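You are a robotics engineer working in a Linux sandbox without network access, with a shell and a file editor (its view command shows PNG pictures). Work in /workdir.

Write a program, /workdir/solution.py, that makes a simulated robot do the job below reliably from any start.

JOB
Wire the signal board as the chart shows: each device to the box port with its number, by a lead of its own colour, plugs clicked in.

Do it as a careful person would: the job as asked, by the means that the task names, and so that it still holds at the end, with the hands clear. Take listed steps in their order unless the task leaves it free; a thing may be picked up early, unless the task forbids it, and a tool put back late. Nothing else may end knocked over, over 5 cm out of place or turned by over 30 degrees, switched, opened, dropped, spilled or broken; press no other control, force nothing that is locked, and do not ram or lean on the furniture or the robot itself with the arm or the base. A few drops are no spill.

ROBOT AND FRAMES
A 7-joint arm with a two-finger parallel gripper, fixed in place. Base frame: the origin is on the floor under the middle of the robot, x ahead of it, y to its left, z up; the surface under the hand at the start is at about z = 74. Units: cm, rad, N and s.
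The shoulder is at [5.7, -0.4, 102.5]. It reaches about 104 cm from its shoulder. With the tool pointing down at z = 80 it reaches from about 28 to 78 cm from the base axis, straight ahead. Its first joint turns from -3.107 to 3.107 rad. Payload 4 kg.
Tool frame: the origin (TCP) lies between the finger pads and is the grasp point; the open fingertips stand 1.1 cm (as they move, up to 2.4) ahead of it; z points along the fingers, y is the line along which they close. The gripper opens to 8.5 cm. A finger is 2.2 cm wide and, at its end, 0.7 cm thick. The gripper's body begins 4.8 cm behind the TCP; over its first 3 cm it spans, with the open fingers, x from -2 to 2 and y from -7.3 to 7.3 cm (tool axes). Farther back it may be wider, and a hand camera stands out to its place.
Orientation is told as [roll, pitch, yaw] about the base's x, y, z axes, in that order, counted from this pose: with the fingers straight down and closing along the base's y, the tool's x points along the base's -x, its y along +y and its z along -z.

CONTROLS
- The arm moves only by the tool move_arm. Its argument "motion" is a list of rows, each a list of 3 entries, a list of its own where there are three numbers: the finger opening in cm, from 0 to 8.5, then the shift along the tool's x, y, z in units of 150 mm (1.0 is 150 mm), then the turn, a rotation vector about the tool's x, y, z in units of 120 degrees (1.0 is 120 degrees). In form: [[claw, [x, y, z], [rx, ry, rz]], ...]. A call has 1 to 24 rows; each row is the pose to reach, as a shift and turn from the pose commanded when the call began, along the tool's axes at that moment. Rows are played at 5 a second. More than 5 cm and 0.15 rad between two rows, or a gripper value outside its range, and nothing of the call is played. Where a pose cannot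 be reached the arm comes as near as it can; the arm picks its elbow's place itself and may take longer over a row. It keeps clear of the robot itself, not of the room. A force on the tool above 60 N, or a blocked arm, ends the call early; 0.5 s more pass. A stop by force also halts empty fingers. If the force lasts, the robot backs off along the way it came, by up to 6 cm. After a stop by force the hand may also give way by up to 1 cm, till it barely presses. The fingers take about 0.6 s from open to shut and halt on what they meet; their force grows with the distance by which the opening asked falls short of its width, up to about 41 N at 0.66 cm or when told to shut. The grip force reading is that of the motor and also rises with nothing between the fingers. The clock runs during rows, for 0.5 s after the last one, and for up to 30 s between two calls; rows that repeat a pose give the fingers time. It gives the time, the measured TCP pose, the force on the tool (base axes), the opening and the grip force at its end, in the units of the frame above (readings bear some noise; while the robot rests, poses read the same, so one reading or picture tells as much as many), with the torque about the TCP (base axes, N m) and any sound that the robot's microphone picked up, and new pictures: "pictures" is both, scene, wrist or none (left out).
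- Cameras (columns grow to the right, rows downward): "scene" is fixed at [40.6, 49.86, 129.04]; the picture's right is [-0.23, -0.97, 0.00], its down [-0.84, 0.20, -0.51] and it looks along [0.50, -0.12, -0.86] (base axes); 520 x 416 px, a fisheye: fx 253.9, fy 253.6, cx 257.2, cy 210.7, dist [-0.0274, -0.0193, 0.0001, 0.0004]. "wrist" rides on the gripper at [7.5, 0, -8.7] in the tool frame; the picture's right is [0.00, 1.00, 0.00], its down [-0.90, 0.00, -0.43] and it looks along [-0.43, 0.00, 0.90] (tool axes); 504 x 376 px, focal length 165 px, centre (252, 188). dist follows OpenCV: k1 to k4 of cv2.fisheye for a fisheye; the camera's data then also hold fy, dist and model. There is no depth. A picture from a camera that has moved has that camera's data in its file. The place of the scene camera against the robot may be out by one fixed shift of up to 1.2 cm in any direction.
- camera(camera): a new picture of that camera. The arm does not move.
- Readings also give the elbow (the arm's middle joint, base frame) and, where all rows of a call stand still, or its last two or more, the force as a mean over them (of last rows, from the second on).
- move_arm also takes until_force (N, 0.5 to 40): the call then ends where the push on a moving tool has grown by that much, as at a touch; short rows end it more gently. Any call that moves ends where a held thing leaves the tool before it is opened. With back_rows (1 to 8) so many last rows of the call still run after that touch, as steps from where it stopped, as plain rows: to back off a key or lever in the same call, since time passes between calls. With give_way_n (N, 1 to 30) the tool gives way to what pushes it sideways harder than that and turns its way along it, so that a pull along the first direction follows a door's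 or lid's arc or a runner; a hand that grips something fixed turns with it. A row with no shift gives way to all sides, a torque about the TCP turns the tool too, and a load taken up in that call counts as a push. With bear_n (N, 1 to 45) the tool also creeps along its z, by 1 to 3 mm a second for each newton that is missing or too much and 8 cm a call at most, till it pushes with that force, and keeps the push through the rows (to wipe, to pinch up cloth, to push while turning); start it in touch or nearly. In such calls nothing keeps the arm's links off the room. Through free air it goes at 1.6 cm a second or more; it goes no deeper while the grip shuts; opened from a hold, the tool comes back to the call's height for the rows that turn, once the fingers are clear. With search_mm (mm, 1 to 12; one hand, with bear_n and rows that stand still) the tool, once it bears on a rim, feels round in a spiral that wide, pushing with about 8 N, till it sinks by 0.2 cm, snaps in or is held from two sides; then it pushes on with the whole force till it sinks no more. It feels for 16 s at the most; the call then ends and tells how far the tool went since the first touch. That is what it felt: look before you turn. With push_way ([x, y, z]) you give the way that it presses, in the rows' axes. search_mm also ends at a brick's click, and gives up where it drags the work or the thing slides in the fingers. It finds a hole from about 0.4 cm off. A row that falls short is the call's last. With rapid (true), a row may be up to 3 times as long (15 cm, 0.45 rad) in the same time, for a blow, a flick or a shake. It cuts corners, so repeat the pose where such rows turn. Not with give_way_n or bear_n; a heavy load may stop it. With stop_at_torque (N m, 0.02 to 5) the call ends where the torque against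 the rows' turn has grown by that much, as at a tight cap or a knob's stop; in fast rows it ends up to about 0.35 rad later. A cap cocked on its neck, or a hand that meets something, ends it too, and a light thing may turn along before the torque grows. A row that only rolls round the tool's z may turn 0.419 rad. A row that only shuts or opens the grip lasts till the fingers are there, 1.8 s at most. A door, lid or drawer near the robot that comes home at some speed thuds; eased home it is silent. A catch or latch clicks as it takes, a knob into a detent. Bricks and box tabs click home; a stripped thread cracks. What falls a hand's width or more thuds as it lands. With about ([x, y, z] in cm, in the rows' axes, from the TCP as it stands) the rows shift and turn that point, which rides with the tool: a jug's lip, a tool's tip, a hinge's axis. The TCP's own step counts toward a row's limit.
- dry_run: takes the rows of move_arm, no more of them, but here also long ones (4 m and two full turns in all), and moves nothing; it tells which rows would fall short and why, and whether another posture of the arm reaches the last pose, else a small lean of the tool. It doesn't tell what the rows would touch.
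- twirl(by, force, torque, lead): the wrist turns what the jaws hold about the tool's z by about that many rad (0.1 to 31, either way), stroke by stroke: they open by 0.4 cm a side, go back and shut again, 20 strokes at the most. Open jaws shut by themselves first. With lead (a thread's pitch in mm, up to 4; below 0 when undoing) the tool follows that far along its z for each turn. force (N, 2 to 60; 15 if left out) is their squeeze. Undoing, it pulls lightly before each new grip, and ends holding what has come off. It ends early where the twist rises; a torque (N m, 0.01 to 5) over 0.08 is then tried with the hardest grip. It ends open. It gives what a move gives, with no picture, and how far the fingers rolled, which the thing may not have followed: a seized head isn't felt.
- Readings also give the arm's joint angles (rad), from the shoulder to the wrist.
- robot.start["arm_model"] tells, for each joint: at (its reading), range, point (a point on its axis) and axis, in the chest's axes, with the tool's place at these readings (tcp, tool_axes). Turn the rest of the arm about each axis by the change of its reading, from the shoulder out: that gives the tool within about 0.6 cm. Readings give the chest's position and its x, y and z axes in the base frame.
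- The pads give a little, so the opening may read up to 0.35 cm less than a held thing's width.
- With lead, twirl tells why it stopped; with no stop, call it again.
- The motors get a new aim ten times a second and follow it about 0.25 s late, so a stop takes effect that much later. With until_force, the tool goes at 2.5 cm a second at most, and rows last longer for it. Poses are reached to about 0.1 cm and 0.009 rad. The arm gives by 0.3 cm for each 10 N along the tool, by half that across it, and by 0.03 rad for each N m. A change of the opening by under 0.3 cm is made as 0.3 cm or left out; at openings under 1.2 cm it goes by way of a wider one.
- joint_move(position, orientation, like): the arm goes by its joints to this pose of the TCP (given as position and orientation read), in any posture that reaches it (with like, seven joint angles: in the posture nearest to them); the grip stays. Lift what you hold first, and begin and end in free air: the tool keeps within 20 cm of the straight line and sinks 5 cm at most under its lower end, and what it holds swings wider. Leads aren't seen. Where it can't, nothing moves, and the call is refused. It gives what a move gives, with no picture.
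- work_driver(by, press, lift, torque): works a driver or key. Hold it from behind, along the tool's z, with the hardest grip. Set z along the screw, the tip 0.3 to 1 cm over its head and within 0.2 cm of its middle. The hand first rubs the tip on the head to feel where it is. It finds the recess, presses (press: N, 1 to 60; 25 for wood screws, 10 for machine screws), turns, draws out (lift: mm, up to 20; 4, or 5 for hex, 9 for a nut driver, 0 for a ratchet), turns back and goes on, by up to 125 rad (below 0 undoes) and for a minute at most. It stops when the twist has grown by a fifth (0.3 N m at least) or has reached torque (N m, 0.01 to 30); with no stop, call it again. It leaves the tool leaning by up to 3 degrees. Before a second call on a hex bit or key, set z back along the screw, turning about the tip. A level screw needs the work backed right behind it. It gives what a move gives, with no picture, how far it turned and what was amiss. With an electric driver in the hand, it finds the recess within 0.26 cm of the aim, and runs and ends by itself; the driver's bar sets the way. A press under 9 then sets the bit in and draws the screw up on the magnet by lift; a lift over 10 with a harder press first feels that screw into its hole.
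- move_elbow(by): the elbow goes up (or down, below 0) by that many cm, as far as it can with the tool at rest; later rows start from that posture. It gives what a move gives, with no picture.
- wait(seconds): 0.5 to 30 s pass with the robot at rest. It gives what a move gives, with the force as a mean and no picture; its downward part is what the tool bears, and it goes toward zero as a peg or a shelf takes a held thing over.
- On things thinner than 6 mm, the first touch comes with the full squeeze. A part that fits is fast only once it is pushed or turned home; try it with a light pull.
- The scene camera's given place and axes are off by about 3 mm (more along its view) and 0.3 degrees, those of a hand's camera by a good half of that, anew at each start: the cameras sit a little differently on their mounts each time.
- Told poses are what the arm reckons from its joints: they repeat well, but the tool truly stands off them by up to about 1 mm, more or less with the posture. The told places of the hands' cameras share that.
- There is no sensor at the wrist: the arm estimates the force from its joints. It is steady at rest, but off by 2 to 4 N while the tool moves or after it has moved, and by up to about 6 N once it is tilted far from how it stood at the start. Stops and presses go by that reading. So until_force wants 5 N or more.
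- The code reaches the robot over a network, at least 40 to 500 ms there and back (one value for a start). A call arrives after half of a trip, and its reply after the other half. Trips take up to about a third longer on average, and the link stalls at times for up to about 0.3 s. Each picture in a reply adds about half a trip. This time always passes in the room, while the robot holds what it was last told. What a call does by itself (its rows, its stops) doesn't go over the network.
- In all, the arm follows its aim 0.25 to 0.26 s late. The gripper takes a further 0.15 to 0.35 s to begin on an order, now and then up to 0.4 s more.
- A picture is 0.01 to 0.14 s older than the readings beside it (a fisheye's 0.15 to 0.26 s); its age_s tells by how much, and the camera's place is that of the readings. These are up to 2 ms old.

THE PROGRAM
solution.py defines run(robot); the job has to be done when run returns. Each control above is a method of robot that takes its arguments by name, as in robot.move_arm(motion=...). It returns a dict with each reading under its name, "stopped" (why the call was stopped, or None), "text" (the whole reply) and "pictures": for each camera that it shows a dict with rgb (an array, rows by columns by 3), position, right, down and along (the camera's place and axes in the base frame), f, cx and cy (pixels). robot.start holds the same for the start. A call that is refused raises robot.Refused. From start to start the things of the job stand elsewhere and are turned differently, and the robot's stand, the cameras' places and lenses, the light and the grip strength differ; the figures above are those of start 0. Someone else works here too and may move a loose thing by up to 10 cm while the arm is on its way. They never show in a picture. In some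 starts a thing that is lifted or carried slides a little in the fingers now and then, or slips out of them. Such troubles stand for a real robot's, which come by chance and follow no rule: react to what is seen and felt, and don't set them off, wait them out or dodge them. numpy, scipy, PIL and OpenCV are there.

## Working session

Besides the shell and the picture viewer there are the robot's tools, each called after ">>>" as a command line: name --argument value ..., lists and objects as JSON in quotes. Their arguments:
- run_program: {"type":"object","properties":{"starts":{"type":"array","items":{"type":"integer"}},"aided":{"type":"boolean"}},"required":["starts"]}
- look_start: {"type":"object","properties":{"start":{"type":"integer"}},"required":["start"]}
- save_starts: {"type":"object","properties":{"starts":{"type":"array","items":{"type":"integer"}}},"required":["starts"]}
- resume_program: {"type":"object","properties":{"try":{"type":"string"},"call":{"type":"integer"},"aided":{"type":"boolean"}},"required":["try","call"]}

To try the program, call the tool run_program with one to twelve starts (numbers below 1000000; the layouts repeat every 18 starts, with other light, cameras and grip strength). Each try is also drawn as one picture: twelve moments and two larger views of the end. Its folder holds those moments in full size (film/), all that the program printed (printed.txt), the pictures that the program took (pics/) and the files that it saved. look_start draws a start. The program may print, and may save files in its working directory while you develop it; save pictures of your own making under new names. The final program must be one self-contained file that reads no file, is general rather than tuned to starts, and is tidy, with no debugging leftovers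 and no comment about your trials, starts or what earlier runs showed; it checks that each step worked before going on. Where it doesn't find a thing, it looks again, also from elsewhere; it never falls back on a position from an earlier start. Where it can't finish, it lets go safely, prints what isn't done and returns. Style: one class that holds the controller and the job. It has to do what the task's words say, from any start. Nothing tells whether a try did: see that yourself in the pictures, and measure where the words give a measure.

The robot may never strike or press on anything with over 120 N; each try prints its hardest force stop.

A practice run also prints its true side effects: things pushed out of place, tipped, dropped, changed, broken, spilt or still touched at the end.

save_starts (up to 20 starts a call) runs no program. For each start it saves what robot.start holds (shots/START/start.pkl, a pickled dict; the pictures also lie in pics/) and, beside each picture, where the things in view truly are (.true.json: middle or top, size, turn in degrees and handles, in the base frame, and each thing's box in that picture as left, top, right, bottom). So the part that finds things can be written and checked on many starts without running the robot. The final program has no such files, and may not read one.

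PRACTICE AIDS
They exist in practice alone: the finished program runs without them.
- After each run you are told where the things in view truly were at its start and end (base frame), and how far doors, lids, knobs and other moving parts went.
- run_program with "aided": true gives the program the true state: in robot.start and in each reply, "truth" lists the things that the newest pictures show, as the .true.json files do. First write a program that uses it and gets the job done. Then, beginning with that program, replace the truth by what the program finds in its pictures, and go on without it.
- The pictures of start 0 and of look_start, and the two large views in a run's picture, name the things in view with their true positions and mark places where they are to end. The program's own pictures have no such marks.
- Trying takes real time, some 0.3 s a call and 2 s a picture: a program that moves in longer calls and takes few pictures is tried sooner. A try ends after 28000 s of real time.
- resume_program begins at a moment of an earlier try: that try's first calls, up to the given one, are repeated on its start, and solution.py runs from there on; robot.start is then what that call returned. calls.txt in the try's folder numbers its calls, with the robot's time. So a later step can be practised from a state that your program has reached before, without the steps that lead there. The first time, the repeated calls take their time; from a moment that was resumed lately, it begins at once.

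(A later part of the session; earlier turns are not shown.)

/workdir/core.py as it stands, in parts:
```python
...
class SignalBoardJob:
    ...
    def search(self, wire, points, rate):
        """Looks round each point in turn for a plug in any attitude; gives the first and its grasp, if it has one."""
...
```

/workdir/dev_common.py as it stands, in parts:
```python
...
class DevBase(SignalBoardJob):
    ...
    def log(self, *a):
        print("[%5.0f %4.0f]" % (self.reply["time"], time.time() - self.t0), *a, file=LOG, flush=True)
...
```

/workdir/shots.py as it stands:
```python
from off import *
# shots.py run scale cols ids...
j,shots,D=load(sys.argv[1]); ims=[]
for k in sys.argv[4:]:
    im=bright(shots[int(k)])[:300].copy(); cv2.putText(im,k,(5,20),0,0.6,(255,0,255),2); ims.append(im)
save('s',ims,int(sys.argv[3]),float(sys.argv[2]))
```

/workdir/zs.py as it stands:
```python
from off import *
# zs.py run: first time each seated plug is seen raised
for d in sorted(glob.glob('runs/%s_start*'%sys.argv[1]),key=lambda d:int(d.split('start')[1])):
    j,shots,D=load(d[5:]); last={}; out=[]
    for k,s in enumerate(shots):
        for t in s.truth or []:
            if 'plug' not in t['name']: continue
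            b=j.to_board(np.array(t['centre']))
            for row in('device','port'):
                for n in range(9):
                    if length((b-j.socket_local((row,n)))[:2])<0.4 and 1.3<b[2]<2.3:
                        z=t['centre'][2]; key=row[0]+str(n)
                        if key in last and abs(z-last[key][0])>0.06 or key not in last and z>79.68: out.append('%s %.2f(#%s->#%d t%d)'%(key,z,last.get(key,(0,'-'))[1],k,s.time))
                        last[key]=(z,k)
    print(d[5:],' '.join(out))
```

>>> run_program --starts '[39,41,42,44,45,46,47,53,56,58,61,69]' --aided true

```text
start 39: the program ran to its end; ended at 1408 s after 568 calls; force stops 0; side effects: none; picture: runs/060_start39/film.png
truly, at the start (base frame, cm): yellow lead middle [70.6, 40.0, 75.1]; yellow plug middle [70.6, 30.0, 74.8], turned 35.0 degrees; yellow plug middle [73.8, 31.1, 74.8], turned -166.0 degrees; blue lead middle [43.1, 37.5, 74.3]; blue plug middle [37.4, 29.3, 74.8], turned 21.0 degrees; blue plug middle [40.4, 27.8, 74.8], turned 127.0 degrees; yellow lead middle [69.2, 47.4, 74.3]; yellow plug middle [66.1, 37.7, 74.8], turned 86.0 degrees; yellow plug middle [69.4, 37.2, 74.8], turned 161.0 degrees; blue lead middle [60.2, 46.7, 74.3]; blue plug middle [55.1, 38.1, 74.8], turned 26.0 degrees; blue plug middle [58.3, 36.9, 74.8], turned 131.0 degrees; red lead middle [41.7, 8.0, 74.3]; red plug middle [37.5, 17.1, 74.8], turned -146.0 degrees; red plug middle [40.8, 18.1, 74.8], turned -34.0 degrees; blue lead middle [64.3, -15.5, 74.3]
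truly, at the end (base frame, cm): yellow lead middle [48.3, 14.1, 81.9]; yellow plug middle [51.3, 20.4, 79.6], turned 149.0 degrees; yellow plug middle [44.5, 20.7, 75.6], turned 35.0 degrees; blue lead middle [56.0, 30.6, 82.6]; blue plug middle [51.2, 24.6, 79.6], turned 102.0 degrees; blue plug middle [60.3, 28.8, 79.6], turned -52.0 degrees; yellow lead middle [58.8, 27.1, 87.2]; yellow plug middle [51.2, 28.8, 79.6], turned 146.0 degrees; yellow plug middle [60.3, 20.4, 79.6], turned -82.0 degrees; blue lead middle [54.6, 24.2, 83.4]; blue plug middle [51.3, 16.2, 79.6], turned 142.0 degrees; blue plug middle [60.3, 24.6, 79.6], turned -45.0 degrees; red lead middle [41.7, 8.0, 74.3]; red plug middle [37.5, 17.1, 74.8], turned -83.0 degrees; red plug middle [40.8, 18.1, 74.8], turned -18.0 degrees; blue lead middle [64.3, -15.5, 74.3]

start 41: the program ran to its end; ended at 2539 s after 1200 calls; force stops 0; side effects: none; picture: runs/060_start41/film.png
truly, at the start (base frame, cm): yellow lead middle [76.0, 39.7, 74.3]; yellow plug middle [76.4, 29.6, 74.8], turned 119.0 degrees; yellow plug middle [79.7, 30.3, 74.8], turned 163.0 degrees; blue lead middle [55.4, 44.6, 74.3]; blue plug middle [48.9, 36.9, 74.8], turned 16.0 degrees; blue plug middle [51.8, 35.2, 74.8], turned 121.0 degrees; yellow lead middle [72.7, 47.6, 74.5]; yellow plug middle [73.2, 37.5, 74.8], turned -168.0 degrees; yellow plug middle [76.6, 38.2, 74.8], turned -160.0 degrees; blue lead middle [62.6, 50.9, 74.3]; blue plug middle [64.1, 41.0, 74.8], turned 65.0 degrees; blue plug middle [67.3, 42.0, 74.8], turned 170.0 degrees; red lead middle [52.5, 7.0, 74.3]; red plug middle [48.9, 16.4, 74.8], turned -130.0 degrees; red plug middle [52.2, 17.1, 74.8], turned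 -14.0 degrees; blue lead middle [72.5, -23.0, 74.3]
truly, at the end (base frame, cm): yellow lead middle [67.4, 2.6, 81.4]; yellow plug middle [70.3, 7.7, 79.6], turned -140.0 degrees; yellow plug middle [61.3, 3.7, 79.6], turned 167.0 degrees; blue lead middle [67.1, 29.5, 81.5]; blue plug middle [61.2, 24.6, 79.6], turned 83.0 degrees; blue plug middle [70.3, 28.8, 79.6], turned -54.0 degrees; yellow lead middle [69.7, 21.0, 83.7]; yellow plug middle [61.3, 20.4, 79.6], turned 98.0 degrees; yellow plug middle [70.3, 16.2, 79.6], turned -54.0 degrees; blue lead middle [65.1, 24.1, 82.4]; blue plug middle [61.3, 16.2, 79.6], turned 133.0 degrees; blue plug middle [70.3, 24.6, 79.6], turned -54.0 degrees; red lead middle [68.8, 8.8, 82.9]; red plug middle [70.3, 12.0, 79.6], turned -59.0 degrees; red plug middle [61.3, 12.0, 79.6], turned 140.0 degrees; blue lead middle [70.4, 4.8, 84.2]
Every device is wired to its port.

start 42: the program ran to its end; ended at 2706 s after 1115 calls; force stops 0; side effects: none; picture: runs/060_start42/film.png
truly, at the start (base frame, cm): yellow lead middle [72.7, 53.9, 74.3]; yellow plug middle [70.3, 44.0, 74.8], turned 106.0 degrees; yellow plug middle [73.7, 43.8, 74.8], turned 155.0 degrees; blue lead middle [50.7, 42.2, 74.3]; blue plug middle [49.7, 31.9, 74.8], turned 33.0 degrees; blue plug middle [53.0, 32.8, 74.8], turned 28.0 degrees; yellow lead middle [78.9, 53.9, 74.3]; yellow plug middle [77.5, 43.9, 74.8], turned 112.0 degrees; yellow plug middle [80.9, 44.0, 74.8], turned 161.0 degrees; blue lead middle [51.4, 50.6, 74.5]; blue plug middle [54.2, 41.1, 74.8], turned 16.0 degrees; blue plug middle [57.3, 42.3, 74.8], turned 28.0 degrees; red lead middle [47.4, 7.3, 74.3]; red plug middle [47.2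, 17.5, 74.8], turned -161.0 degrees; red plug middle [50.6, 16.9, 74.8], turned -35.0 degrees; blue lead middle [72.9, -18.7, 74.3]
truly, at the end (base frame, cm): yellow lead middle [67.8, 5.3, 81.6]; yellow plug middle [61.3, 0.1, 79.6], turned 101.0 degrees; yellow plug middle [70.3, 8.6, 79.6], turned -46.0 degrees; blue lead middle [65.6, 36.1, 84.0]; blue plug middle [61.2, 29.6, 79.6], turned 121.0 degrees; blue plug middle [70.3, 33.8, 79.6], turned -52.0 degrees; yellow lead middle [68.9, 32.0, 87.2]; yellow plug middle [61.3, 33.8, 79.6], turned 141.0 degrees; yellow plug middle [70.3, 25.4, 79.6], turned -94.0 degrees; blue lead middle [64.7, 29.1, 83.0]; blue plug middle [61.2, 21.2, 79.6], turned 147.0 degrees; blue plug middle [70.3, 29.6, 79.6], turned -55.0 degrees; red lead middle [67.3, 21.1, 86.7]; red plug middle [70.3, 17.0, 79.6], turned -60.0 degrees; red plug middle [61.3, 17.0, 79.6], turned 150.0 degrees; blue lead middle [64.1, 10.3, 85.9]
Every device is wired to its port.

start 44: the program ran to its end; ended at 2742 s after 1166 calls; force stops 0; side effects: none; picture: runs/060_start44/film.png
truly, at the start (base frame, cm): yellow lead middle [71.2, 29.1, 74.3]; yellow plug middle [72.3, 21.5, 74.8], turned 18.0 degrees; yellow plug middle [75.5, 20.4, 74.8], turned 150.0 degrees; blue lead middle [46.9, 37.1, 74.3]; blue plug middle [48.4, 27.1, 74.8], turned 64.0 degrees; blue plug middle [51.6, 28.2, 74.8], turned 170.0 degrees; yellow lead middle [74.2, 41.0, 74.3]; yellow plug middle [72.2, 31.1, 74.8], turned 15.0 degrees; yellow plug middle [75.6, 31.0, 74.8], turned 153.0 degrees; blue lead middle [60.8, 42.6, 74.3]; blue plug middle [57.5, 33.1, 74.8], turned 37.0 degrees; blue plug middle [60.8, 32.5,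 74.8], turned 142.0 degrees; red lead middle [43.3, -2.8, 74.3]; red plug middle [43.7, 7.3, 74.8], turned -151.0 degrees; red plug middle [47.0, 6.6, 74.8], turned -50.0 degrees; blue lead middle [67.9, -33.2, 74.3]
truly, at the end (base frame, cm): yellow lead middle [59.5, -0.6, 82.0]; yellow plug middle [56.2, -6.4, 79.6], turned 114.0 degrees; yellow plug middle [65.3, -2.2, 79.6], turned -63.0 degrees; blue lead middle [63.2, 15.2, 81.8]; blue plug middle [56.3, 14.6, 79.8], turned 88.0 degrees; blue plug middle [65.3, 18.7, 79.6], turned -34.0 degrees; yellow lead middle [63.3, 11.9, 86.5]; yellow plug middle [56.2, 10.4, 79.6], turned 145.0 degrees; yellow plug middle [65.3, 6.2, 79.6], turned -45.0 degrees; blue lead middle [62.6, 9.6, 81.8]; blue plug middle [65.2, 14.6, 79.7], turned 123.0 degrees; blue plug middle [56.1, 6.1, 79.6], turned -72.0 degrees; red lead middle [60.7, 6.2, 86.4]; red plug middle [56.2, 2.0, 79.6], turned -86.0 degrees; red plug middle [65.3, 2.0, 79.6], turned -89.0 degrees; blue lead middle [63.3, -9.7, 86.0]
Every device is wired to its port.

start 45: the program ran to its end; ended at 1508 s after 704 calls; force stops 0; side effects: none; picture: runs/060_start45/film.png
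truly, at the start (base frame, cm): yellow lead middle [61.7, 43.2, 74.3]; yellow plug middle [60.0, 33.3, 74.8], turned 110.0 degrees; yellow plug middle [63.4, 33.3, 74.8], turned 159.0 degrees; blue lead middle [41.5, 40.5, 74.3]; blue plug middle [40.9, 30.5, 74.8], turned 53.0 degrees; blue plug middle [44.3, 30.9, 74.8], turned 158.0 degrees; yellow lead middle [71.8, 36.8, 74.3]; yellow plug middle [67.4, 27.7, 74.8], turned 93.0 degrees; yellow plug middle [70.7, 26.8, 74.8], turned 143.0 degrees; blue lead middle [50.9, 42.1, 74.3]; blue plug middle [51.6, 32.1, 74.8], turned 60.0 degrees; blue plug middle [54.9, 32.9, 74.8], turned 166.0 degrees; red lead middle [36.1, 7.0, 74.3]; red plug middle [38.3, 16.9, 74.8], turned 173.0 degrees; red plug middle [41.5, 15.6, 74.8], turned -61.0 degrees; blue lead middle [62.1, -29.0, 74.3]
truly, at the end (base frame, cm): yellow lead middle [59.0, 22.3, 86.9]; yellow plug middle [51.2, 23.8, 79.6], turned 147.0 degrees; yellow plug middle [60.3, 15.4, 79.6], turned -82.0 degrees; blue lead middle [59.0, 19.5, 82.7]; blue plug middle [51.2, 19.6, 79.6], turned 92.0 degrees; blue plug middle [60.3, 23.7, 79.6], turned -34.0 degrees; yellow lead middle [58.1, 16.5, 87.4]; yellow plug middle [51.2, 15.4, 79.6], turned 153.0 degrees; yellow plug middle [60.3, 11.3, 79.6], turned -68.0 degrees; blue lead middle [56.0, 19.1, 84.1]; blue plug middle [51.2, 11.2, 79.6], turned 141.0 degrees; blue plug middle [60.3, 19.5, 79.6], turned -59.0 degrees; red lead middle [55.9, 11.4, 86.2]; red plug middle [51.2, 7.1, 79.6], turned -96.0 degrees; red plug middle [60.3, 7.0, 79.6], turned -101.0 degrees; blue lead middle [60.1, -29.0, 74.3]

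start 46: the program ran to its end; ended at 1372 s after 671 calls; force stops 0; side effects: none; picture: runs/060_start46/film.png
truly, at the start (base frame, cm): yellow lead middle [74.9, 30.9, 74.3]; yellow plug middle [71.9, 21.3, 74.8], turned 99.0 degrees; yellow plug middle [75.2, 20.8, 74.8], turned 143.0 degrees; blue lead middle [53.5, 40.0, 74.3]; blue plug middle [52.0, 30.1, 74.8], turned 48.0 degrees; blue plug middle [55.4, 30.2, 74.8], turned 153.0 degrees; yellow lead middle [75.4, 40.5, 74.4]; yellow plug middle [74.7, 30.3, 74.8], turned -39.0 degrees; yellow plug middle [78.2, 30.8, 74.8], turned 14.0 degrees; blue lead middle [60.6, 37.1, 74.3]; blue plug middle [58.6, 27.2, 74.8], turned 45.0 degrees; blue plug middle [62.0, 27.1, 74.8], turned 150.0 degrees; red lead middle [45.7, -10.0, 74.3]; red plug middle [44.7, -0.1, 74.8], turned -162.0 degrees; red plug middle [48.1, -0.2, 74.8], turned -72.0 degrees; blue lead middle [67.9, -36.1, 74.3]
truly, at the end (base frame, cm): yellow lead middle [63.9, 11.3, 86.5]; yellow plug middle [56.3, 10.4, 79.6], turned 131.0 degrees; yellow plug middle [65.3, 6.2, 79.6], turned -54.0 degrees; blue lead middle [61.0, 20.7, 81.8]; blue plug middle [56.3, 14.7, 79.6], turned 94.0 degrees; blue plug middle [65.3, 18.8, 79.6], turned -65.0 degrees; yellow lead middle [61.1, -2.4, 82.1]; yellow plug middle [56.2, -6.3, 79.6], turned 156.0 degrees; yellow plug middle [65.3, -2.2, 79.6], turned 1.0 degrees; blue lead middle [61.6, 13.0, 82.1]; blue plug middle [56.2, 6.2, 79.6], turned 125.0 degrees; blue plug middle [65.3, 14.7, 79.6], turned -40.0 degrees; red lead middle [60.7, 6.4, 86.0]; red plug middle [56.3, 2.1, 79.6], turned -93.0 degrees; red plug middle [65.3, 2.1, 79.6], turned -111.0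 degrees; blue lead middle [63.9, -4.1, 87.3]
Every device is wired to its port.

start 47: the program ran to its end; ended at 1618 s after 734 calls; force stops 0; side effects: none; picture: runs/060_start47/film.png
truly, at the start (base frame, cm): yellow lead middle [78.9, 37.0, 74.3]; yellow plug middle [73.6, 28.4, 74.8], turned 88.0 degrees; yellow plug middle [76.7, 27.1, 74.8], turned 137.0 degrees; blue lead middle [55.6, 48.7, 74.5]; blue plug middle [48.8, 41.1, 74.8], turned 146.0 degrees; blue plug middle [51.8, 39.5, 74.8], turned 147.0 degrees; yellow lead middle [74.8, 45.0, 74.3]; yellow plug middle [68.5, 37.0, 74.8], turned 81.0 degrees; yellow plug middle [71.5, 35.4, 74.8], turned 131.0 degrees; blue lead middle [60.4, 47.1, 74.8]; blue plug middle [61.5, 37.6, 74.8], turned 0.0 degrees; blue plug middle [64.5, 38.2, 74.9], turned 13.0 degrees; red lead middle [40.2, 1.8, 74.3]; red plug middle [42.1, 11.7, 74.8], turned 162.0 degrees; red plug middle [45.3, 10.5, 74.8], turned 163.0 degrees; blue lead middle [76.4, -16.7, 74.3]
truly, at the end (base frame, cm): yellow lead middle [59.4, 21.6, 84.8]; yellow plug middle [56.2, 28.8, 79.6], turned 179.0 degrees; yellow plug middle [65.3, 20.4, 79.6], turned -46.0 degrees; blue lead middle [63.7, 24.3, 81.8]; blue plug middle [56.3, 24.5, 79.6], turned 78.0 degrees; blue plug middle [65.3, 28.7, 79.6], turned -54.0 degrees; yellow lead middle [60.4, 2.5, 81.7]; yellow plug middle [56.3, -4.9, 79.6], turned 125.0 degrees; yellow plug middle [65.3, 3.6, 79.6], turned -42.0 degrees; blue lead middle [61.4, 24.0, 83.6]; blue plug middle [56.3, 16.2, 79.6], turned 137.0 degrees; blue plug middle [65.3, 24.5, 79.6], turned -89.0 degrees; red lead middle [62.2, 16.2, 86.3]; red plug middle [65.3, 12.0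, 79.6], turned -49.0 degrees; red plug middle [56.3, 11.9, 79.6], turned 149.0 degrees; blue lead middle [62.8, 0.9, 86.0]
Every device is wired to its port.

start 53: the program ran to its end; ended at 1416 s after 665 calls; force stops 0; side effects: none; picture: runs/060_start53/film.png
truly, at the start (base frame, cm): yellow lead middle [72.0, 38.5, 74.3]; yellow plug middle [70.3, 28.5, 74.8], turned 100.0 degrees; yellow plug middle [73.7, 28.5, 74.8], turned 161.0 degrees; blue lead middle [50.2, 36.4, 74.3]; blue plug middle [49.6, 26.4, 74.8], turned 53.0 degrees; blue plug middle [53.0, 26.8, 74.8], turned 158.0 degrees; yellow lead middle [85.2, 31.8, 74.3]; yellow plug middle [90.1, 22.9, 74.8], turned 148.0 degrees; yellow plug middle [92.8, 25.0, 74.8], turned -162.0 degrees; blue lead middle [62.4, 37.1, 74.3]; blue plug middle [62.2, 27.1, 74.8], turned 55.0 degrees; blue plug middle [65.5, 27.5, 74.8], turned 160.0 degrees; red lead middle [52.7, -11.1, 74.3]; red plug middle [49.2, -1.7, 74.8], turned -146.0 degrees; red plug middle [52.5, -0.9, 74.8], turned -7.0 degrees; blue lead middle [75.3, -26.2, 74.3]
truly, at the end (base frame, cm): yellow lead middle [67.8, 13.4, 82.2]; yellow plug middle [61.3, 18.7, 79.6], turned 156.0 degrees; yellow plug middle [70.3, 10.4, 79.6], turned -64.0 degrees; blue lead middle [66.6, 19.7, 81.2]; blue plug middle [61.3, 14.6, 79.6], turned 92.0 degrees; blue plug middle [70.3, 18.8, 79.6], turned -63.0 degrees; yellow lead middle [68.3, 11.6, 86.9]; yellow plug middle [61.2, 10.4, 79.6], turned 141.0 degrees; yellow plug middle [70.3, 6.2, 79.6], turned -61.0 degrees; blue lead middle [68.5, 7.4, 81.3]; blue plug middle [61.2, 6.2, 79.6], turned 117.0 degrees; blue plug middle [70.3, 14.5, 79.6],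 turned -63.0 degrees; red lead middle [65.8, 6.2, 86.4]; red plug middle [61.2, 2.0, 79.6], turned -93.0 degrees; red plug middle [70.3, 2.0, 79.6], turned -98.0 degrees; blue lead middle [68.4, -3.2, 85.5]
Every device is wired to its port.

start 56: the program ran to its end; ended at 1400 s after 651 calls; force stops 0; side effects: none; picture: runs/060_start56/film.png
truly, at the start (base frame, cm): yellow lead middle [62.5, 38.4, 74.3]; yellow plug middle [60.3, 28.5, 74.8], turned 107.0 degrees; yellow plug middle [63.7, 28.3, 74.8], turned 156.0 degrees; blue lead middle [40.4, 38.8, 74.3]; blue plug middle [40.6, 28.8, 74.8], turned 57.0 degrees; blue plug middle [43.9, 29.4, 74.8], turned 162.0 degrees; yellow lead middle [67.5, 42.0, 74.3]; yellow plug middle [67.8, 31.9, 74.8], turned 121.0 degrees; yellow plug middle [71.1, 32.6, 74.8], turned 171.0 degrees; blue lead middle [55.6, 36.5, 74.3]; blue plug middle [53.3, 26.8, 74.8], turned 43.0 degrees; blue plug middle [56.7, 26.6, 74.8], turned 149.0 degrees; red lead middle [37.2, -5.4, 74.3]; red plug middle [36.9, 4.7, 74.8], turned -160.0 degrees; red plug middle [40.2, 4.2, 74.8], turned -34.0 degrees; blue lead middle [62.0, -34.5, 74.3]
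truly, at the end (base frame, cm): yellow lead middle [58.5, 11.6, 86.8]; yellow plug middle [51.3, 10.4, 79.7], turned 143.0 degrees; yellow plug middle [60.3, 6.2, 79.6], turned -52.0 degrees; blue lead middle [58.7, 17.6, 81.8]; blue plug middle [51.3, 14.7, 79.6], turned 88.0 degrees; blue plug middle [60.3, 18.8, 79.6], turned -58.0 degrees; yellow lead middle [58.2, -1.6, 82.3]; yellow plug middle [51.3, -6.3, 79.6], turned 120.0 degrees; yellow plug middle [60.3, -2.2, 79.6], turned -53.0 degrees; blue lead middle [55.5, 13.6, 81.4]; blue plug middle [51.3, 6.3, 79.6], turned 117.0 degrees; blue plug middle [60.3, 14.6, 79.6], turned -50.0 degrees; red lead middle [57.8, 6.6, 85.6]; red plug middle [60.3, 2.0, 79.6], turned -57.0 degrees; red plug middle [51.3, 2.1, 79.6], turned 148.0 degrees; blue lead middle [58.9, -4.2, 87.2]
Every device is wired to its port.

start 58: the program ran to its end; ended at 1437 s after 668 calls; force stops 0; side effects: none; picture: runs/060_start58/film.png
truly, at the start (base frame, cm): yellow lead middle [57.0, 43.5, 74.3]; yellow plug middle [55.3, 33.5, 74.8], turned 100.0 degrees; yellow plug middle [58.7, 33.5, 74.8], turned 161.0 degrees; blue lead middle [34.0, 33.6, 74.3]; blue plug middle [31.5, 23.8, 74.8], turned 42.0 degrees; blue plug middle [34.9, 23.6, 74.8], turned 147.0 degrees; yellow lead middle [69.9, 31.9, 74.3]; yellow plug middle [65.4, 22.8, 74.8], turned 93.0 degrees; yellow plug middle [68.7, 21.8, 74.8], turned 143.0 degrees; blue lead middle [49.9, 42.5, 74.3]; blue plug middle [48.5, 32.5, 74.8], turned 48.0 degrees; blue plug middle [51.9, 32.6, 74.8], turned 153.0 degrees; red lead middle [35.4, 5.5, 74.3]; red plug middle [34.0, 15.6, 74.8], turned -155.0 degrees; red plug middle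 [37.4, 15.4, 74.8], turned -29.0 degrees; blue lead middle [62.4, -22.6, 74.3]
truly, at the end (base frame, cm): yellow lead middle [50.2, 17.1, 82.5]; yellow plug middle [46.2, 23.8, 79.6], turned 149.0 degrees; yellow plug middle [55.4, 15.4, 79.6], turned -79.0 degrees; blue lead middle [53.9, 20.9, 81.3]; blue plug middle [46.3, 19.6, 79.6], turned 93.0 degrees; blue plug middle [55.3, 23.7, 79.6], turned -39.0 degrees; yellow lead middle [53.4, 17.0, 86.2]; yellow plug middle [46.2, 15.4, 79.6], turned 141.0 degrees; yellow plug middle [55.3, 11.2, 79.6], turned -35.0 degrees; blue lead middle [51.6, 17.6, 82.1]; blue plug middle [46.2, 11.2, 79.6], turned 121.0 degrees; blue plug middle [55.4, 19.5, 79.6], turned -54.0 degrees; red lead middle [50.7, 11.7, 85.6]; red plug middle [46.2, 7.0, 79.6], turned -90.0 degrees; red plug middle [55.3, 7.0, 79.6], turned -93.0 degrees; blue lead middle [50.7, -3.2, 83.3]
Every device is wired to its port.

start 61: the program ran to its end; ended at 3817 s after 1609 calls; force stops 0; side effects: none; picture: runs/060_start61/film.png
truly, at the start (base frame, cm): yellow lead middle [72.0, 33.5, 74.3]; yellow plug middle [70.3, 23.5, 74.8], turned 100.0 degrees; yellow plug middle [73.7, 23.5, 74.8], turned 161.0 degrees; blue lead middle [53.8, 34.4, 74.3]; blue plug middle [55.5, 24.5, 74.8], turned 66.0 degrees; blue plug middle [58.7, 25.7, 74.8], turned 171.0 degrees; yellow lead middle [82.5, 28.8, 74.3]; yellow plug middle [79.6, 19.1, 74.8], turned 103.0 degrees; yellow plug middle [83.0, 18.7, 74.8], turned 153.0 degrees; blue lead middle [64.4, 33.8, 74.3]; blue plug middle [63.4, 23.8, 74.8], turned 50.0 degrees; blue plug middle [66.8, 24.1, 74.8], turned 156.0 degrees; red lead middle [51.1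, -3.6, 74.3]; red plug middle [49.1, 6.3, 74.8], turned -151.0 degrees; red plug middle [52.5, 6.4, 74.8], turned -25.0 degrees; blue lead middle [79.5, -30.3, 74.8]
truly, at the end (base frame, cm): yellow lead middle [65.3, -0.2, 82.6]; blue lead middle [50.8, 25.6, 75.7]; blue plug middle [54.4, 16.4, 74.8], turned -158.0 degrees; blue plug middle [55.9, 27.2, 74.8], turned -12.0 degrees; yellow lead middle [63.9, 9.6, 80.6]; blue lead middle [68.4, 3.3, 87.7]; red lead middle [66.9, -7.4, 85.6]; blue lead middle [67.3, -8.6, 83.6]; yellow lead middle [68.8, -10.9, 84.9]; blue lead middle [68.8, -16.7, 81.7]; yellow lead middle [69.5, -18.7, 85.0]

start 69: the program ran to its end; ended at 1952 s after 868 calls; force stops 0; side effects: none; picture: runs/060_start69/film.png
truly, at the start (base frame, cm): yellow lead middle [77.0, 38.5, 74.3]; yellow plug middle [75.3, 28.6, 74.8], turned 100.0 degrees; yellow plug middle [78.7, 28.6, 74.8], turned 161.0 degrees; blue lead middle [61.4, 40.4, 74.3]; blue plug middle [56.8, 31.5, 74.8], turned 29.0 degrees; blue plug middle [60.0, 30.5, 74.8], turned 134.0 degrees; yellow lead middle [82.9, 28.7, 74.3]; yellow plug middle [83.8, 18.6, 74.8], turned 155.0 degrees; blue lead middle [69.7, 40.7, 74.3]; blue plug middle [67.3, 30.9, 74.8], turned 43.0 degrees; blue plug middle [70.7, 30.7, 74.8], turned 148.0 degrees; red lead middle [52.5, 4.0, 74.3]; red plug middle [53.4, 14.1, 74.8], turned -167.0 degrees; red plug middle [56.7, 13.2, 74.8], turned -41.0 degrees; blue lead middle [76.9, -36.5, 74.3]; blue plug middle [75.1, -26.6, 74.8], turned -75.0 degrees
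truly, at the end (base frame, cm): yellow lead middle [77.0, 38.5, 74.3]; yellow plug middle [75.3, 28.6, 74.8], turned 100.0 degrees; yellow plug middle [78.7, 28.6, 74.8], turned 161.0 degrees; blue lead middle [73.4, 15.2, 81.9]; blue plug middle [66.2, 14.6, 79.6], turned 79.0 degrees; blue plug middle [75.3, 18.7, 79.6], turned -51.0 degrees; yellow lead middle [82.9, 28.7, 74.3]; yellow plug middle [83.8, 18.6, 74.8], turned 155.0 degrees; blue lead middle [70.4, 12.2, 88.6]; blue plug middle [66.2, 6.2, 79.6], turned -145.0 degrees; blue plug middle [75.3, 14.6, 79.6], turned -79.0 degrees; red lead middle [55.0, 3.8, 74.3]; red plug middle [58.1, 13.6, 74.8], turned -130.0 degrees; red plug middle [59.5, 12.4, 74.8], turned -32.0 degrees; blue lead middle [76.9, -36.5, 74.3]; blue plug middle [75.1, -26.6, 74.8], turned -75.0 degrees
```

```bash
cd /workdir; sed -i 's/\.info/.cost/' t_smoke.py; python3 sm.py 060 39 45 69 61 | cut -c1-1100; python3 zs.py 060
```

```text
== start 39 
 w0@26/62s pick h+0 d1:1/3 B(-8.3 9 h134 p-29) p0:1/4 
 w1@79/195s pick(crude) set e h+0 d3:1/2 B(-8.3 -4 h171 p-34) p1:1/3 
 w2@149/366s pick(crude) set h+0 d0:1/3 B(-8.5 12 h146 p-34) x p2:2/2 
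 w3@245/590s pick(crude) set e h-1 d2:1/3 B(-6.5 8 h128 p-38)crude set B:none#43 unseen bend -1.0 #43 HEARD pop call 316 h-2 d2:1/2 B:none#46 unseen bend -1.0 #46 HEARD pop call 342 h-2 x d2:1/2 B:none#49 unseen bend -1.0 #49 HEARD pop call 392 h-2 d2:1/2 B:none#52 unseen bend -1.0 #52 HEARD pop call 418 h-2 d2:1/2 B:none#55 unseen bend -1.0 #55 HEARD pop call 444 h-2 d2:1/2 B:none#58 unseen bend -1.0 #58 HEARD pop call 470 h-2 d2:1/2 B:none#61 unseen bend -1.0 #61 HEARD pop call 496 h-2 d2:1/3 B:none#64 unseen bend -1.0 #64 HEARD pop call 523 h-4 d2:1/3 B:none#67 unseen bend -1.0 #67 HEARD pop call 550 h-2 d2:1/3 STOPPED
== start 45 
 w0@26/52s pick h+1 d1:1/2 B(-9.7 12 h121 p-17) p0:1/3 
 w1@77/164s pick h-1 d3:1/2 B(-9.0 -3 h167 p-27) p1:1/3 
 w2@130/278s pick(crude) set e h+1 d0:1/2 B(-8.1 13 h149 p-33) p2:1/2 
 w3@199/432s pick(crude) set e h+1 d2:1/3 B(-8.2 -4 h-173 p-37) p3:2/3 
 w4@273/593s pick(crude) set h+1 d4:3/2 B(-9.6 8 h-155 p-22) p4:1/3 
 w5@347/744s pick e h+2 d6:1/2 B(-9.7 -16 h166 p-32) p5:2/3 
 w6@403/865s pick h+0 d8:1/2 B(-8.8 -25 h166 p-25) p6:2/3 
 w7@457/979s pick(crude) pick(crude) set e h-3 d5:1/3 B(-7.6 -10 h-177 p-30)crude set B(-12.8 -1 h98 p-27) p7:3(s0.26) SLIP/4 NOCLICK !plug slipped out of fingers#73 e B(6.9 -10 h-51 p23)crude !fingers did not close on plug alone#83 B(4.2 -14 h-89 p-2) MET !fingers met something beside plug#89 B:none#89 unseen bend 1.0 #89 HEARD pop call 609 h?#90 d5:1/2 B(-7.9 -2 h45 p0)crude set B(-7.8 -1 h49 p0)crude set B(-7.7 4 h49 p0)crude !fingers did not close on plug alone#96 B(-7.8 4 h46 p0)crude set B:none#98 unseen bend 1.0 #98 HEARD pop call 684 h?#99 d5:1/6 STOPPED
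== start 61 
 w0@26/62s pick(crude) set h-1 d7:1/2 B(-11.1 -13 h-121 p-7) p8:2/3 
 w1@99/241s pick pick(crude) drawn e across #27 e set h+3 d5:1/2 B(-6.2 7 h-164 p-47)crude set B(-14.3 -11 h-45 p13) e e !there is no way to socket#35 set B(-12.4 -13 h-59 p11) p7:2/3 
 w2@241/590s pick(crude) set h+0 d8:1/3 B(-8.9 -12 h-149 p-33) p6:2/3 
 w3@315/772s pick(crude) pick(crude) drawn set set h-0 d6:1/4 B(-5.8 -7 h-127 p-43)crude e e set B(-8.6 -11 h-120 p-26) p5:8/10 NOCLICK p5:1/3 
 w4@481/1168s pick(crude) set e h-1 e d4:1/3 B(-7.7 -8 h145 p-26) p4:2/3 
 w5@558/1358s pick(crude) set h+4 d2:3/3 B(-8.4 14 h168 p-34) p3:2/3 
 w6@636/1551s pick(crude) set h+2 d0:1/3 B(-6.3 18 h-156 p-24)crude SLIP !t tool; commanded pose is now measured one#98 B(-13.2 13 h100 p0) SLIP !plug slipped out of fingers#100 SLIP B(-12.7 12 h108 p0) p2:9/3 
 w7@757/1836s pick(crude) e !fingers did not close on plug alone#107 !fingers did not close on plug alone#111 !fingers did not close on plug alone#115 !fingers did not close on plug alone#117 MET !fingers met something beside plug#119 !fingers did not close on plug alone#121 set h-0 d3:1/3 B(-8.7 12 h-170 p-31) p1:2/3 
 w8@908/2225s drawn h-2 d1:1/10 NOCLICK d1:3(s-0.32)/10 NOCLICK d1:1(s-0.37)/10 NOCLICK !plug has turned in fingers#135 across #135 set h+4 d1:3/10 NOCLICK d1:1/10 NOCLICK d1:7(s-0.42)/10 NOCLICK !plug has turned in fingers#141 across #141 set h?#147 d1:3/10 NOCLICK d1:13/10 NOCLICK d1:4(s-0.4)/10 NOCLICK d1:1(s-0.42)/10 NOCLICK !plug did not click in#147 across #147 set h?#153 d1:3/10 NOCLICK d1:3/10 NOCLICK d1:1/10 NOCLICK d1:1/10 NOCLICK !plug did not click in#153 across #153 set h-4 d1:3/10 NOCLICK d1:1/10 NOCLICK x x !plug did not click in#159 across #159 set h+4 d1:3/10 NOCLICK d1:1/10 NOCLICK d1:1/10 NOCLICK d1:6(s-0.33)/10 NOCLICK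 !plug did not click in#165 across #165 set STOPPED
== start 69 
 w0@27/60s pick(crude) across #11 set h+0 d1:1/3 B(-10.6 14 h117 p-20)crude set B(-9.3 16 h108 p-7) p0:1/4 
 w1@114/271s pick(crude) set e h+2 d3:1/3 B(-7.2 -8 h-172 p-40) p1:1/3 
 w2@186/444s pick h+0 d0:1/3 B(-8.4 5 h-163 p-6)crude HEARD pop call 239 set EMPTY ('device', 0) #43 looked #43 e h-6 d0:1/4 e B:none#73 unseen bend 0.0 #73 HEARD pop call 340 h+4 d0:1/3 B:none#94 unseen bend 0.0 #94 HEARD pop call 403 h+3 d0:1/3 B:none#115 unseen bend 0.0 #115 HEARD pop call 466 h+2 d0:6/4 B:none#130 unseen bend 0.0 #130 HEARD pop call 529 h+3 d0:1/3 B:none#151 unseen bend 0.0 #151 e HEARD pop call 593 h+3 d0:1/3 B:none#172 unseen bend 0.0 #172 e HEARD pop call 657 h+3 d0:1/3 B:none#193 unseen bend 0.0 #193 e HEARD pop call 721 h+3 d0:1/3 B:none#214 unseen bend 0.0 #214 HEARD pop call 784 e h+3 d0:1/4 B:none#235 unseen bend 0.0 #235 HEARD pop call 849 e h+3 d0:1/3 STOPPED
060_start39 
060_start41 
060_start42 
060_start44 d3 79.90(#27->#28 t995) p1 79.70(#31->#32 t1130) p1 79.60(#34->#35 t1177) d1 79.80(#40->#41 t1289) d3 79.60(#31->#42 t1372) p1 79.70(#40->#52 t1465)
060_start45 
060_start46 
060_start47 
060_start53 
060_start56 d2 79.70(#-->#36 t584)
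060_start58 
060_start61 
060_start69 
```

```bash
cd /workdir && python3 sm.py 060 41 42 44 46 47 53 56 58 | cut -c1-900 | awk 'length>75 || /==/'
```

```text
== start 41 e 
 w0@28/60s pick(crude) across #11 e set h+0 d1:1/3 B(-10.1 8 h141 p-22) p0:1/3 
 w2@172/389s pick e h+3 d0:1/3 B(-9.0 11 h165 p-29) SLIP !t tool; commanded pose is now measured one#34 B(-6.5 10 h166 p-44) p2:1/3 
 w3@242/547s pick(crude) drawn set across #46 set h-3 d2:1/3 B(-9.6 9 h127 p-18) p3:2/4 
 w4@354/807s pick e SLIP !t tool; commanded pose is now measured one#55 across #60 set set h+2 d4:1/3 B(-9.7 -5 h157 p-30) p4:2/3 
 w5@468/1049s pick pick(crude) across #77 e set h?#81 d6:3/8 B:none#101 unseen bend 0.0 #101 HEARD pop call 583 h-2 d6:1/2 B(-8.8 -29 h-91 p0) p5:1/4 
 w6@637/1397s pick h+0 d8:1/3 B(-7.1 -24 h159 p-12) HEARD thud call 676 SLIP !t tool; commanded pose is now measured one#116 B(-9.5 -25 h168 p0) p6:1/3 
 w7@704/1539s pick(crude) set h+1 d5:1/3 B(-9.1 -10 h157 p-33) p7:2/10 NOCLICK p7:1/10 NOCLICK p7:1/10 NOCLICK p7:1/10 NOCLICK p7:1/10 NOCLICK !plug did not click in#127 set B(-10.5 -4 h170 p-23) p7:2/10 NOCLICK p7:1/10 NOCLICK p7:1/10 NOCLICK p7:1/10 NOCLICK p7:1/10 NOCLICK !plug did not click in#129 set B(-9.9 -11 h-140 p-25) p7:1/4 
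 w8@994/2135s pick(crude) set set e h+0 d7:1/4 B(-7.2 -20 h178 p0)crude set B(-9.5 -12 h123 p0) p8:2(s0.35)/10 NOCLICK x p8:9/6 looked #151 END 18
== start 42 
 w2@138/339s pick(crude) e across #23 set e h+0 d0:3/3 B(-8.0 8 h167 p-38) p2:2/3 
 w6@395/993s pick(crude) drawn drawn drawn !fingers did not close on plug alone#64 across #66 set h+0 e d8:1/3 B(-10.1 -23 h156 p-8) p6:2/3 
 w7@538/1338s pick set h+1 d5:1/6 B(-6.3 -11 h-169 p-20)crude e set B(-9.9 -1 h137 p-17) p7:1/10 NOCLICK x x p7:1/10 NOCLICK p7:2/10 NOCLICK !plug did not click in#93 set B(-9.9 -5 h-100 p-18) p7:1/10 NOCLICK p7:1/10 NOCLICK p7:1/10 NOCLICK p7:1/10 NOCLICK p7:1/10 NOCLICK !plug did not click in#95 set B:none#97 unseen bend 1.0 #97 HEARD pop call 887 h?#98 d5:1/4 e B:none#112 unseen bend 1.0 #112 HEARD pop call 944 h-1 d5:1/6 e B(-9.1 -6 h135 p-36) p7:2/10 NOCLICK p7:1(s-0.51)/4 
 w8@1025/2492s pick h-1 d7:1/4 B(-7.4 -2 h177 p-26)crude set B(-10.6 -11 h-31 p10) e p8:3/3 looked #135 END 18
== start 44 
 w1@81/192s pick(crude) set h+0 d3:1/3 B(-9.8 6 h132 p-20) p1:1/10 NOCLICK p1:1/10 NOCLICK x p1:1/10 NOCLICK p1:2/10 NOCLICK !plug did not click in#23 set B(-7.0 13 h-149 p-21)crude e e set B(-6.6 11 h-117 p-31) p1:1/3 SNAG [0. 0. 9.] [ 0.15 -0.12 -5.65] #27 SNAG [0. 0. 5.] [-0.02  0.03 -1.59] #27 PRESS ('port', 1) #27/5 NOCLICK SNAG [0. 0. 9.] [ 0.06 -0.03 -5.24] #27 SNAG [0. 0. 5.] [ 0.    0.01 -1.07] #27 PRESS ('port', 1) #27/5 NOCLICK SNAG [0. 0. 9.] [ 0.07 -0.07 -5.34] #27 SNAG [0. 0. 5.] [-0.02  0.03 -1.2 ] #27 PRESS ('port', 1) #27/5 NOCLICK SNAG [0. 0. 9.] [ 0.1   0.04 -4.86] #27 SNAG [0. 0. 5.] [ 0.02 -0.07 -0.92] #27 PRESS ('port', 1) #27/5 NOCLICK SNAG [0. 0. 9.] [ 0.16 -0.01 -5.02] #27 SNAG [0. 0. 5.] [-0.07  0.02 -1.05] #27 PRESS ('port', 1) #27/5 NOCLICK SNAG [0. 0. 9.] [ 0.12 -0.05 -4.89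] #27 SNAG [0. 0. 5.] [-0.04 -0.01 -1.03] #27 PRESS ('port', 1) #27/5 NOCLICK SNAG [0. 
 w2@427/989s pick h+0 d0:1/3 PRESS ('port', 1) #31/5 NOCLICK SNAG [0. 0. 9.] [ 0.04 -0.01 -6.31] #31 SNAG [0. 0. 5.] [-0.13  0.07 -2.22] #31 SNAG [ 5.33 -3.71 -0.02] [-3.4   2.26 -0.06] #31 SNAG [0. 0. 0.] [ 0.02 -0.08  0.12] #31 SNAG [-3.28  2.29  6.01] [ 1.12 -0.87 -2.05] #31 HEARD pop call 484 HEARD thud call 486 EMPTY ('device', 3) #34 looked #34 PRESS ('port', 1) #34/5 NOCLICK B(-2.5 10 h173 p-25) p2:2/6 B:none#40 unseen bend -1.0 #40 HEARD pop call 548 h+7 d3:1/10 NOCLICK d3:1/3 e e B(-11.0 7 h172 p-22) p1:1/4 
 w5@754/1780s e pick(crude) set h+6 x d6:1/3 B(-6.9 -20 h148 p0)crude e set B:none#77 unseen bend -1.0 #77 HEARD pop call 852 h+3 d6:4/3 B(-8.8 -20 h148 p0) p5:1/3 
 w7@961/2269s pick MET !fingers met something beside plug#89 set h+2 d5:5/2 B(-9.4 -13 h161 p-32) p7:2/3 
 w8@1054/2489s pick(crude) drawn set h+3 d7:5/3 B(-6.8 -8 h-152 p-37) p8:1/3 looked #116 END 18
== start 46 
 w6@405/851s pick(crude) pick(crude) h-1 d8:1/4 B(-11.1 -24 h168 p-11) p6:2/3 
 w8@544/1133s pick(crude) e set set h+0 x d7:1/2 B(-8.3 -5 h-166 p-35) e e p8:2/3 looked #86 END 18
== start 47 
 w0@26/56s pick(crude) across #11 set h-0 d1:1/4 B(-14.3 11 h141 p-13) p0:2/4 
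 w6@447/1016s pick(crude) drawn across #70 set h+0 d8:1/2 B(-9.4 -25 h168 p0) p6:1/3 
 w7@538/1217s pick MET !fingers met something beside plug#79 MET !fingers met something beside plug#81 set h+2 d5:3/3 B(-9.8 1 h-148 p-25) p7:2/3 
 w8@637/1426s pick pick(crude) drawn h+0 d7:2/3 B(-8.3 -11 h-133 p-27) p8:2/3 looked #108 END 18
== start 53 
 w2@134/289s pick(crude) SLIP !t tool; commanded pose is now measured one#23 h+1 d0:3/6 B(-8.7 8 h171 p-34) p2:2/3 
 w7@473/1035s pick(crude) set MET !fingers met something beside plug#67 h+2 d5:1/4 B(-11.2 8 h169 p-25) p7:1/3 
 w8@554/1202s pick(crude) set MET !fingers met something beside plug#78 h+0 d7:1/3 B(-7.0 -9 h-138 p-29) e p8:1/3 looked #97 END 18
== start 56 
 w4@288/630s pick MET !fingers met something beside plug#40 h+3 d4:1/2 B(-8.5 -11 h-174 p-11) p4:3/2 
 w7@480/1054s pick(crude) set drawn h+1 d5:1/2 B(-7.8 -13 h166 p-37) p7:1/2 
 w8@567/1233s pick(crude) set h+1 d7:1/3 B(-6.2 -20 h175 p-18) p8:1/3 looked #88 END 18
== start 58 
 w0@26/51s pick h+0 d1:1/2 B(-10.3 11 h127 p-16)crude set B(-10.2 15 h113 p-13) p0:2/3 
 w1@97/204s pick h+1 d3:1/3 B(-10.8 -3 h165 p-26) p1:2/10 NOCLICK p1:1(s-0.44)/2 
 w7@502/1099s pick MET !fingers met something beside plug#64 e h-1 d5:1/2 B(-8.0 -7 h167 p-38) p7:3/3 
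 w8@571/1250s pick(crude) set e h+0 d7:1/2 B(-7.4 -21 h-179 p0) p8:7/2 looked #84 END 18
```

```bash
cd /workdir && grep -A42 "CHECKPOINT w3" runs/060_start39/log.txt | tail -30 | cut -c1-200; python3 shots.py 060_start39 1 3 40 41 42 43 45 46
```

```text
[  661  649] grip 1.57 25.5 [-0.56  0.03  1.95] [0.64 0.01 0.77] -0.67 [-30.4   50.08  -0.4 ] #38
[  663  652] insertion ('device', 2) 155.0 2.68 #38
[  676  671] HANGS 0.52 [-0.75 -1.25] [-10.7  11.4   2.5] #39
[  676  671] hanging #39
[  694  695] PECKS ('device', 2) -0.02 [-0.46] [0. 0.] 6 #39
[  698  702] PUSH True -0.56/9 -0.72/15 -1.10/15 [ 0.06 -0.01] [-0.02 -0.02] #39
[  720  720] measured [-6.54  8.05  1.99] [128.06 -38.57] 0.92 #41
[  720  720] FREE END [-10.7  11.4] (array([-6.54,  8.05,  1.99]), array([128.06, -38.57]), False) | unseen bend -1.0 #41
[  730  725] closing #41
[  732  727] grip 1.57 25.4 [-1.74  0.1   1.15] [ 0.7  -0.    0.71] 10.81 [142.13   4.93 -15.81] #41
[  745  748] set down [-11.03  11.63  -2.52] 107.4 0.0 0.71 #41
[  753  756] measured [-7.34  8.9   1.31] [112.51 -22.68] 0.97 #43
[  753  757] FREE END [-11.03  11.63] None | unseen bend -1.0 #43
[  753  757] insertion ('device', 2) 155.0 2.8 #43
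[  764  764] closing #43
[  766  767] grip 1.57 25.9 [-0.37 -0.05  1.85] [ 0.65 -0.    0.76] 0.0 [155.19 -40.22   0.  ] #43
[  767  770] HEARD pop call 316
[  767  770] insertion ('device', 2) 155.0 2.8 #43
[  777  787] HANGS 0.89 [-2.25  0.75] [-12.2  12.4   2.5] #44
[  781  792] hanging #44
[  797  814] PECKS ('device', 2) 0.09 [-0.26] [0. 0.] 6 #44
[  801  818] PUSH True -0.53/6 -1.08/9 [-0.04  0.04] [-0.02  0.04] #44
[  821  841] measured [-6.07  9.99  1.29] [103.71 -22.75] 0.98 #46
[  821  842] FREE END [-12.2  12.4] None | unseen bend -1.0 #46
[  821  843] insertion ('device', 2) 155.0 2.8 #46
[  833  849] closing #46
[  835  851] grip 1.57 25.8 [-0.42  0.01  1.79] [ 0.65 -0.    0.76] 0.0 [154.9  -40.28  -0.23] #46
[  836  853] HEARD pop call 342
[  836  853] insertion ('device', 2) 155.0 2.84 #46
[  846  867] HANGS 0.88 [-2.25  1.  ] [-12.7  11.4   2.5] #47
```

View /workdir/v/s.png

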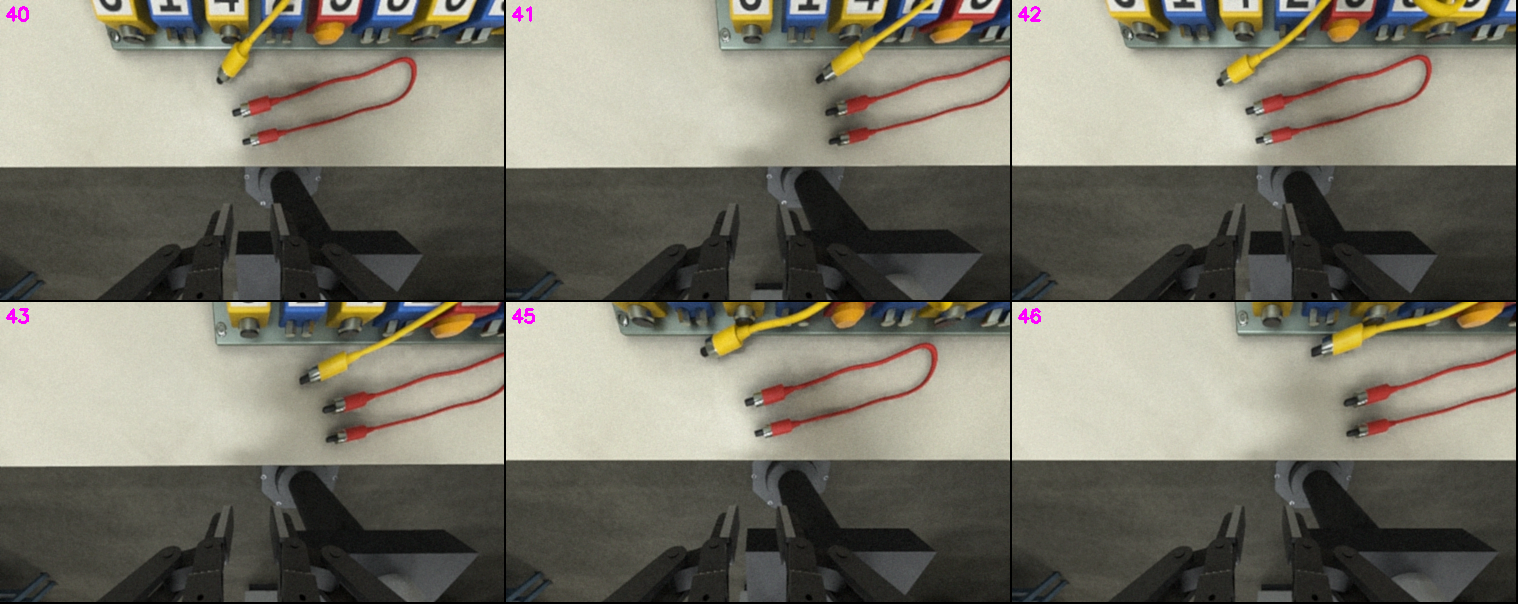

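```bash
cd /workdir && cat > t_land.py <<'E'
import re,glob,sys,numpy as np,collections
rows=[]
for f in sorted(sum([glob.glob('runs/%s_*/log.txt'%r) for r in sys.argv[1:]],[])):
    h=None; seen=set()
    for l in open(f):
        if 'CHECKPOINT' in l: w=l.split()[-3]
        a=re.search(r"insertion \('device', (\d)\) (\S+)",l)
        if a: slot=int(a[1]); bearing=float(a[2])
        a=re.search(r"HANGS (\S+) \[(.*?)\] \[(.*?)\]",l)
        if a: h=[float(x) for x in a[3].split()]; hb=bearing
        if 'FREE END' in l and h:
            off=(h[1]-4.2*(4-slot))*-np.sign(hb)
            res='none' if 'None' in l else 'ok' if 'True' in l else 'crude'
            if w not in seen: rows.append((f[5:-8],w,hb,round(off),res)); seen.add(w)
            h=None
def tab(key):
    t=collections.defaultdict(collections.Counter)
    for r in rows: t[key(r)][r[4]]+=1
    for k in sorted(t): print(' ',k,dict(t[k]))
tab(lambda r:'off %s'%('<0' if r[3]<0 else '0-4' if r[3]<5 else '5-10' if r[3]<=10 else '>10'))
tab(lambda r:r[1])
tab(lambda r:'bearing %d'%(abs(r[2])//20*20))
E
python3 t_land.py 050 060; grep -A32 "CHECKPOINT w2" runs/060_start69/log.txt | cut -c1-200; python3 shots.py 060_start69 0.75 4 35 36 37 38 39 44 45 46 71 72 73 74
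```

```text
  off 0-4 {'ok': 25, 'crude': 6}
  off 5-10 {'ok': 114, 'crude': 15, 'none': 2}
  off <0 {'ok': 16, 'none': 1, 'crude': 5}
  off >10 {'ok': 12}
  w0 {'ok': 21, 'crude': 3}
  w1 {'ok': 23, 'crude': 1}
  w2 {'ok': 18, 'crude': 5, 'none': 1}
  w3 {'ok': 17, 'crude': 5, 'none': 1}
  w4 {'ok': 21}
  w5 {'ok': 18, 'crude': 2, 'none': 1}
  w6 {'ok': 20, 'crude': 1}
  w7 {'crude': 4, 'ok': 16}
  w8 {'crude': 5, 'ok': 13}
  bearing 100 {'ok': 16}
  bearing 120 {'ok': 31, 'crude': 3}
  bearing 140 {'ok': 79, 'crude': 16, 'none': 2}
  bearing 160 {'crude': 4, 'ok': 8}
  bearing 20 {'none': 1}
  bearing 80 {'ok': 33, 'crude': 3}
[  444  450] CHECKPOINT w2 call 186
[  444  451] insertion ('device', 0) 150.0 1.54 #28
[  448  455] chosen yellow [-12.   -21.55  -3.2 ] 60.0 True 1.0 #29
[  455  462] measured [-12.12 -21.86   0.8 ] [56.49 -0.  ] 0.97 #31
[  467  471] closing #31
[  469  473] grip 1.56 39.2 [-0.58 -0.04  1.89] [0.64 0.   0.76] 0.11 [56.58 49.9   0.11] #31
[  471  475] insertion ('device', 0) 150.0 1.51 #31
[  483  494] HANGS 0.85 [0.25 1.25] [-10.82  17.8    2.5 ] #32
[  483  494] hanging #32
[  501  523] PECKS ('device', 0) 0.0 [-0.32] [0. 0.] 6 #32
[  505  529] PUSH True -0.48/6 -0.69/14 -1.10/13 [ 0.   -0.01] [ 0.01 -0.02] #32
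[  549  572] measured [-8.37  5.02  0.83] [-163.3    -6.14] 0.91 #40
[  549  573] FREE END [-10.82  17.8 ] (array([-8.37,  5.02,  0.83]), array([-163.3 ,   -6.14]), False) | unseen bend 1.0 #40
[  560  579] closing #40
[  562  581] grip 1.56 38.6 [-0.05 -0.04  2.15] [1. 0. 0.] 5.28 [-163.27   -6.13   -9.4 ] #40
[  570  597] HEARD pop call 239
[  582  620] set down [-10.76  20.18  -2.52] 115.73 0.0 1.26 #40
[  592  632] EMPTY ('device', 0) #43
[  592  632] looked #43
[  592  633] insertion ('device', 0) 150.0 1.54 #43
[  628  682] measured [-11.23  21.5    0.8 ] [103.5  -0. ] 0.91 #52
[  643  691] closing #52
[  645  694] grip 1.56 38.9 [-0.55 -0.05  1.96] [0.69 0.01 0.72] 0.84 [104.03  46.01  -0.11] #52
[  646  697] insertion ('device', 0) 145.0 1.42 #52
[  651  705] elbow [-0.56  1.5  -1.38  1.46  0.71  0.99  1.24] -> [-0.07  0.99 -0.14  1.48 -0.79  1.05  2.34] [0.02 0.02 0.07] 4.4s
[  659  718] HANGS 0.45 [-6.25  0.  ] [-10.82  11.8    2.5 ] #53
[  659  718] hanging #53
[  676  742] PECKS ('device', 0) 0.01 [-0.24] [0. 0.] 6 #53
[  684  751] PUSH True -0.25/8 -0.62/14 -0.70/18 -1.11/12 [-0.01  0.06] [-0.01  0.07] #53
[  709  776] elbow [ 0.99  0.55  0.67  2.02 -0.48  0.54 -0.02] -> [ 0.63  0.48  0.16  2.01  0.04  0.48 -0.53] [ 0.02 -0.01  0.03] 6.4s
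[  781  880] measured [ 9.07 27.03  0.8 ] [-90.4  -0. ] 0.94 #73
[  781  881] FREE END [-10.82  11.8 ] None | unseen bend 0.0 #73
[  781  882] insertion ('device', 0) 150.0 1.54 #73
```

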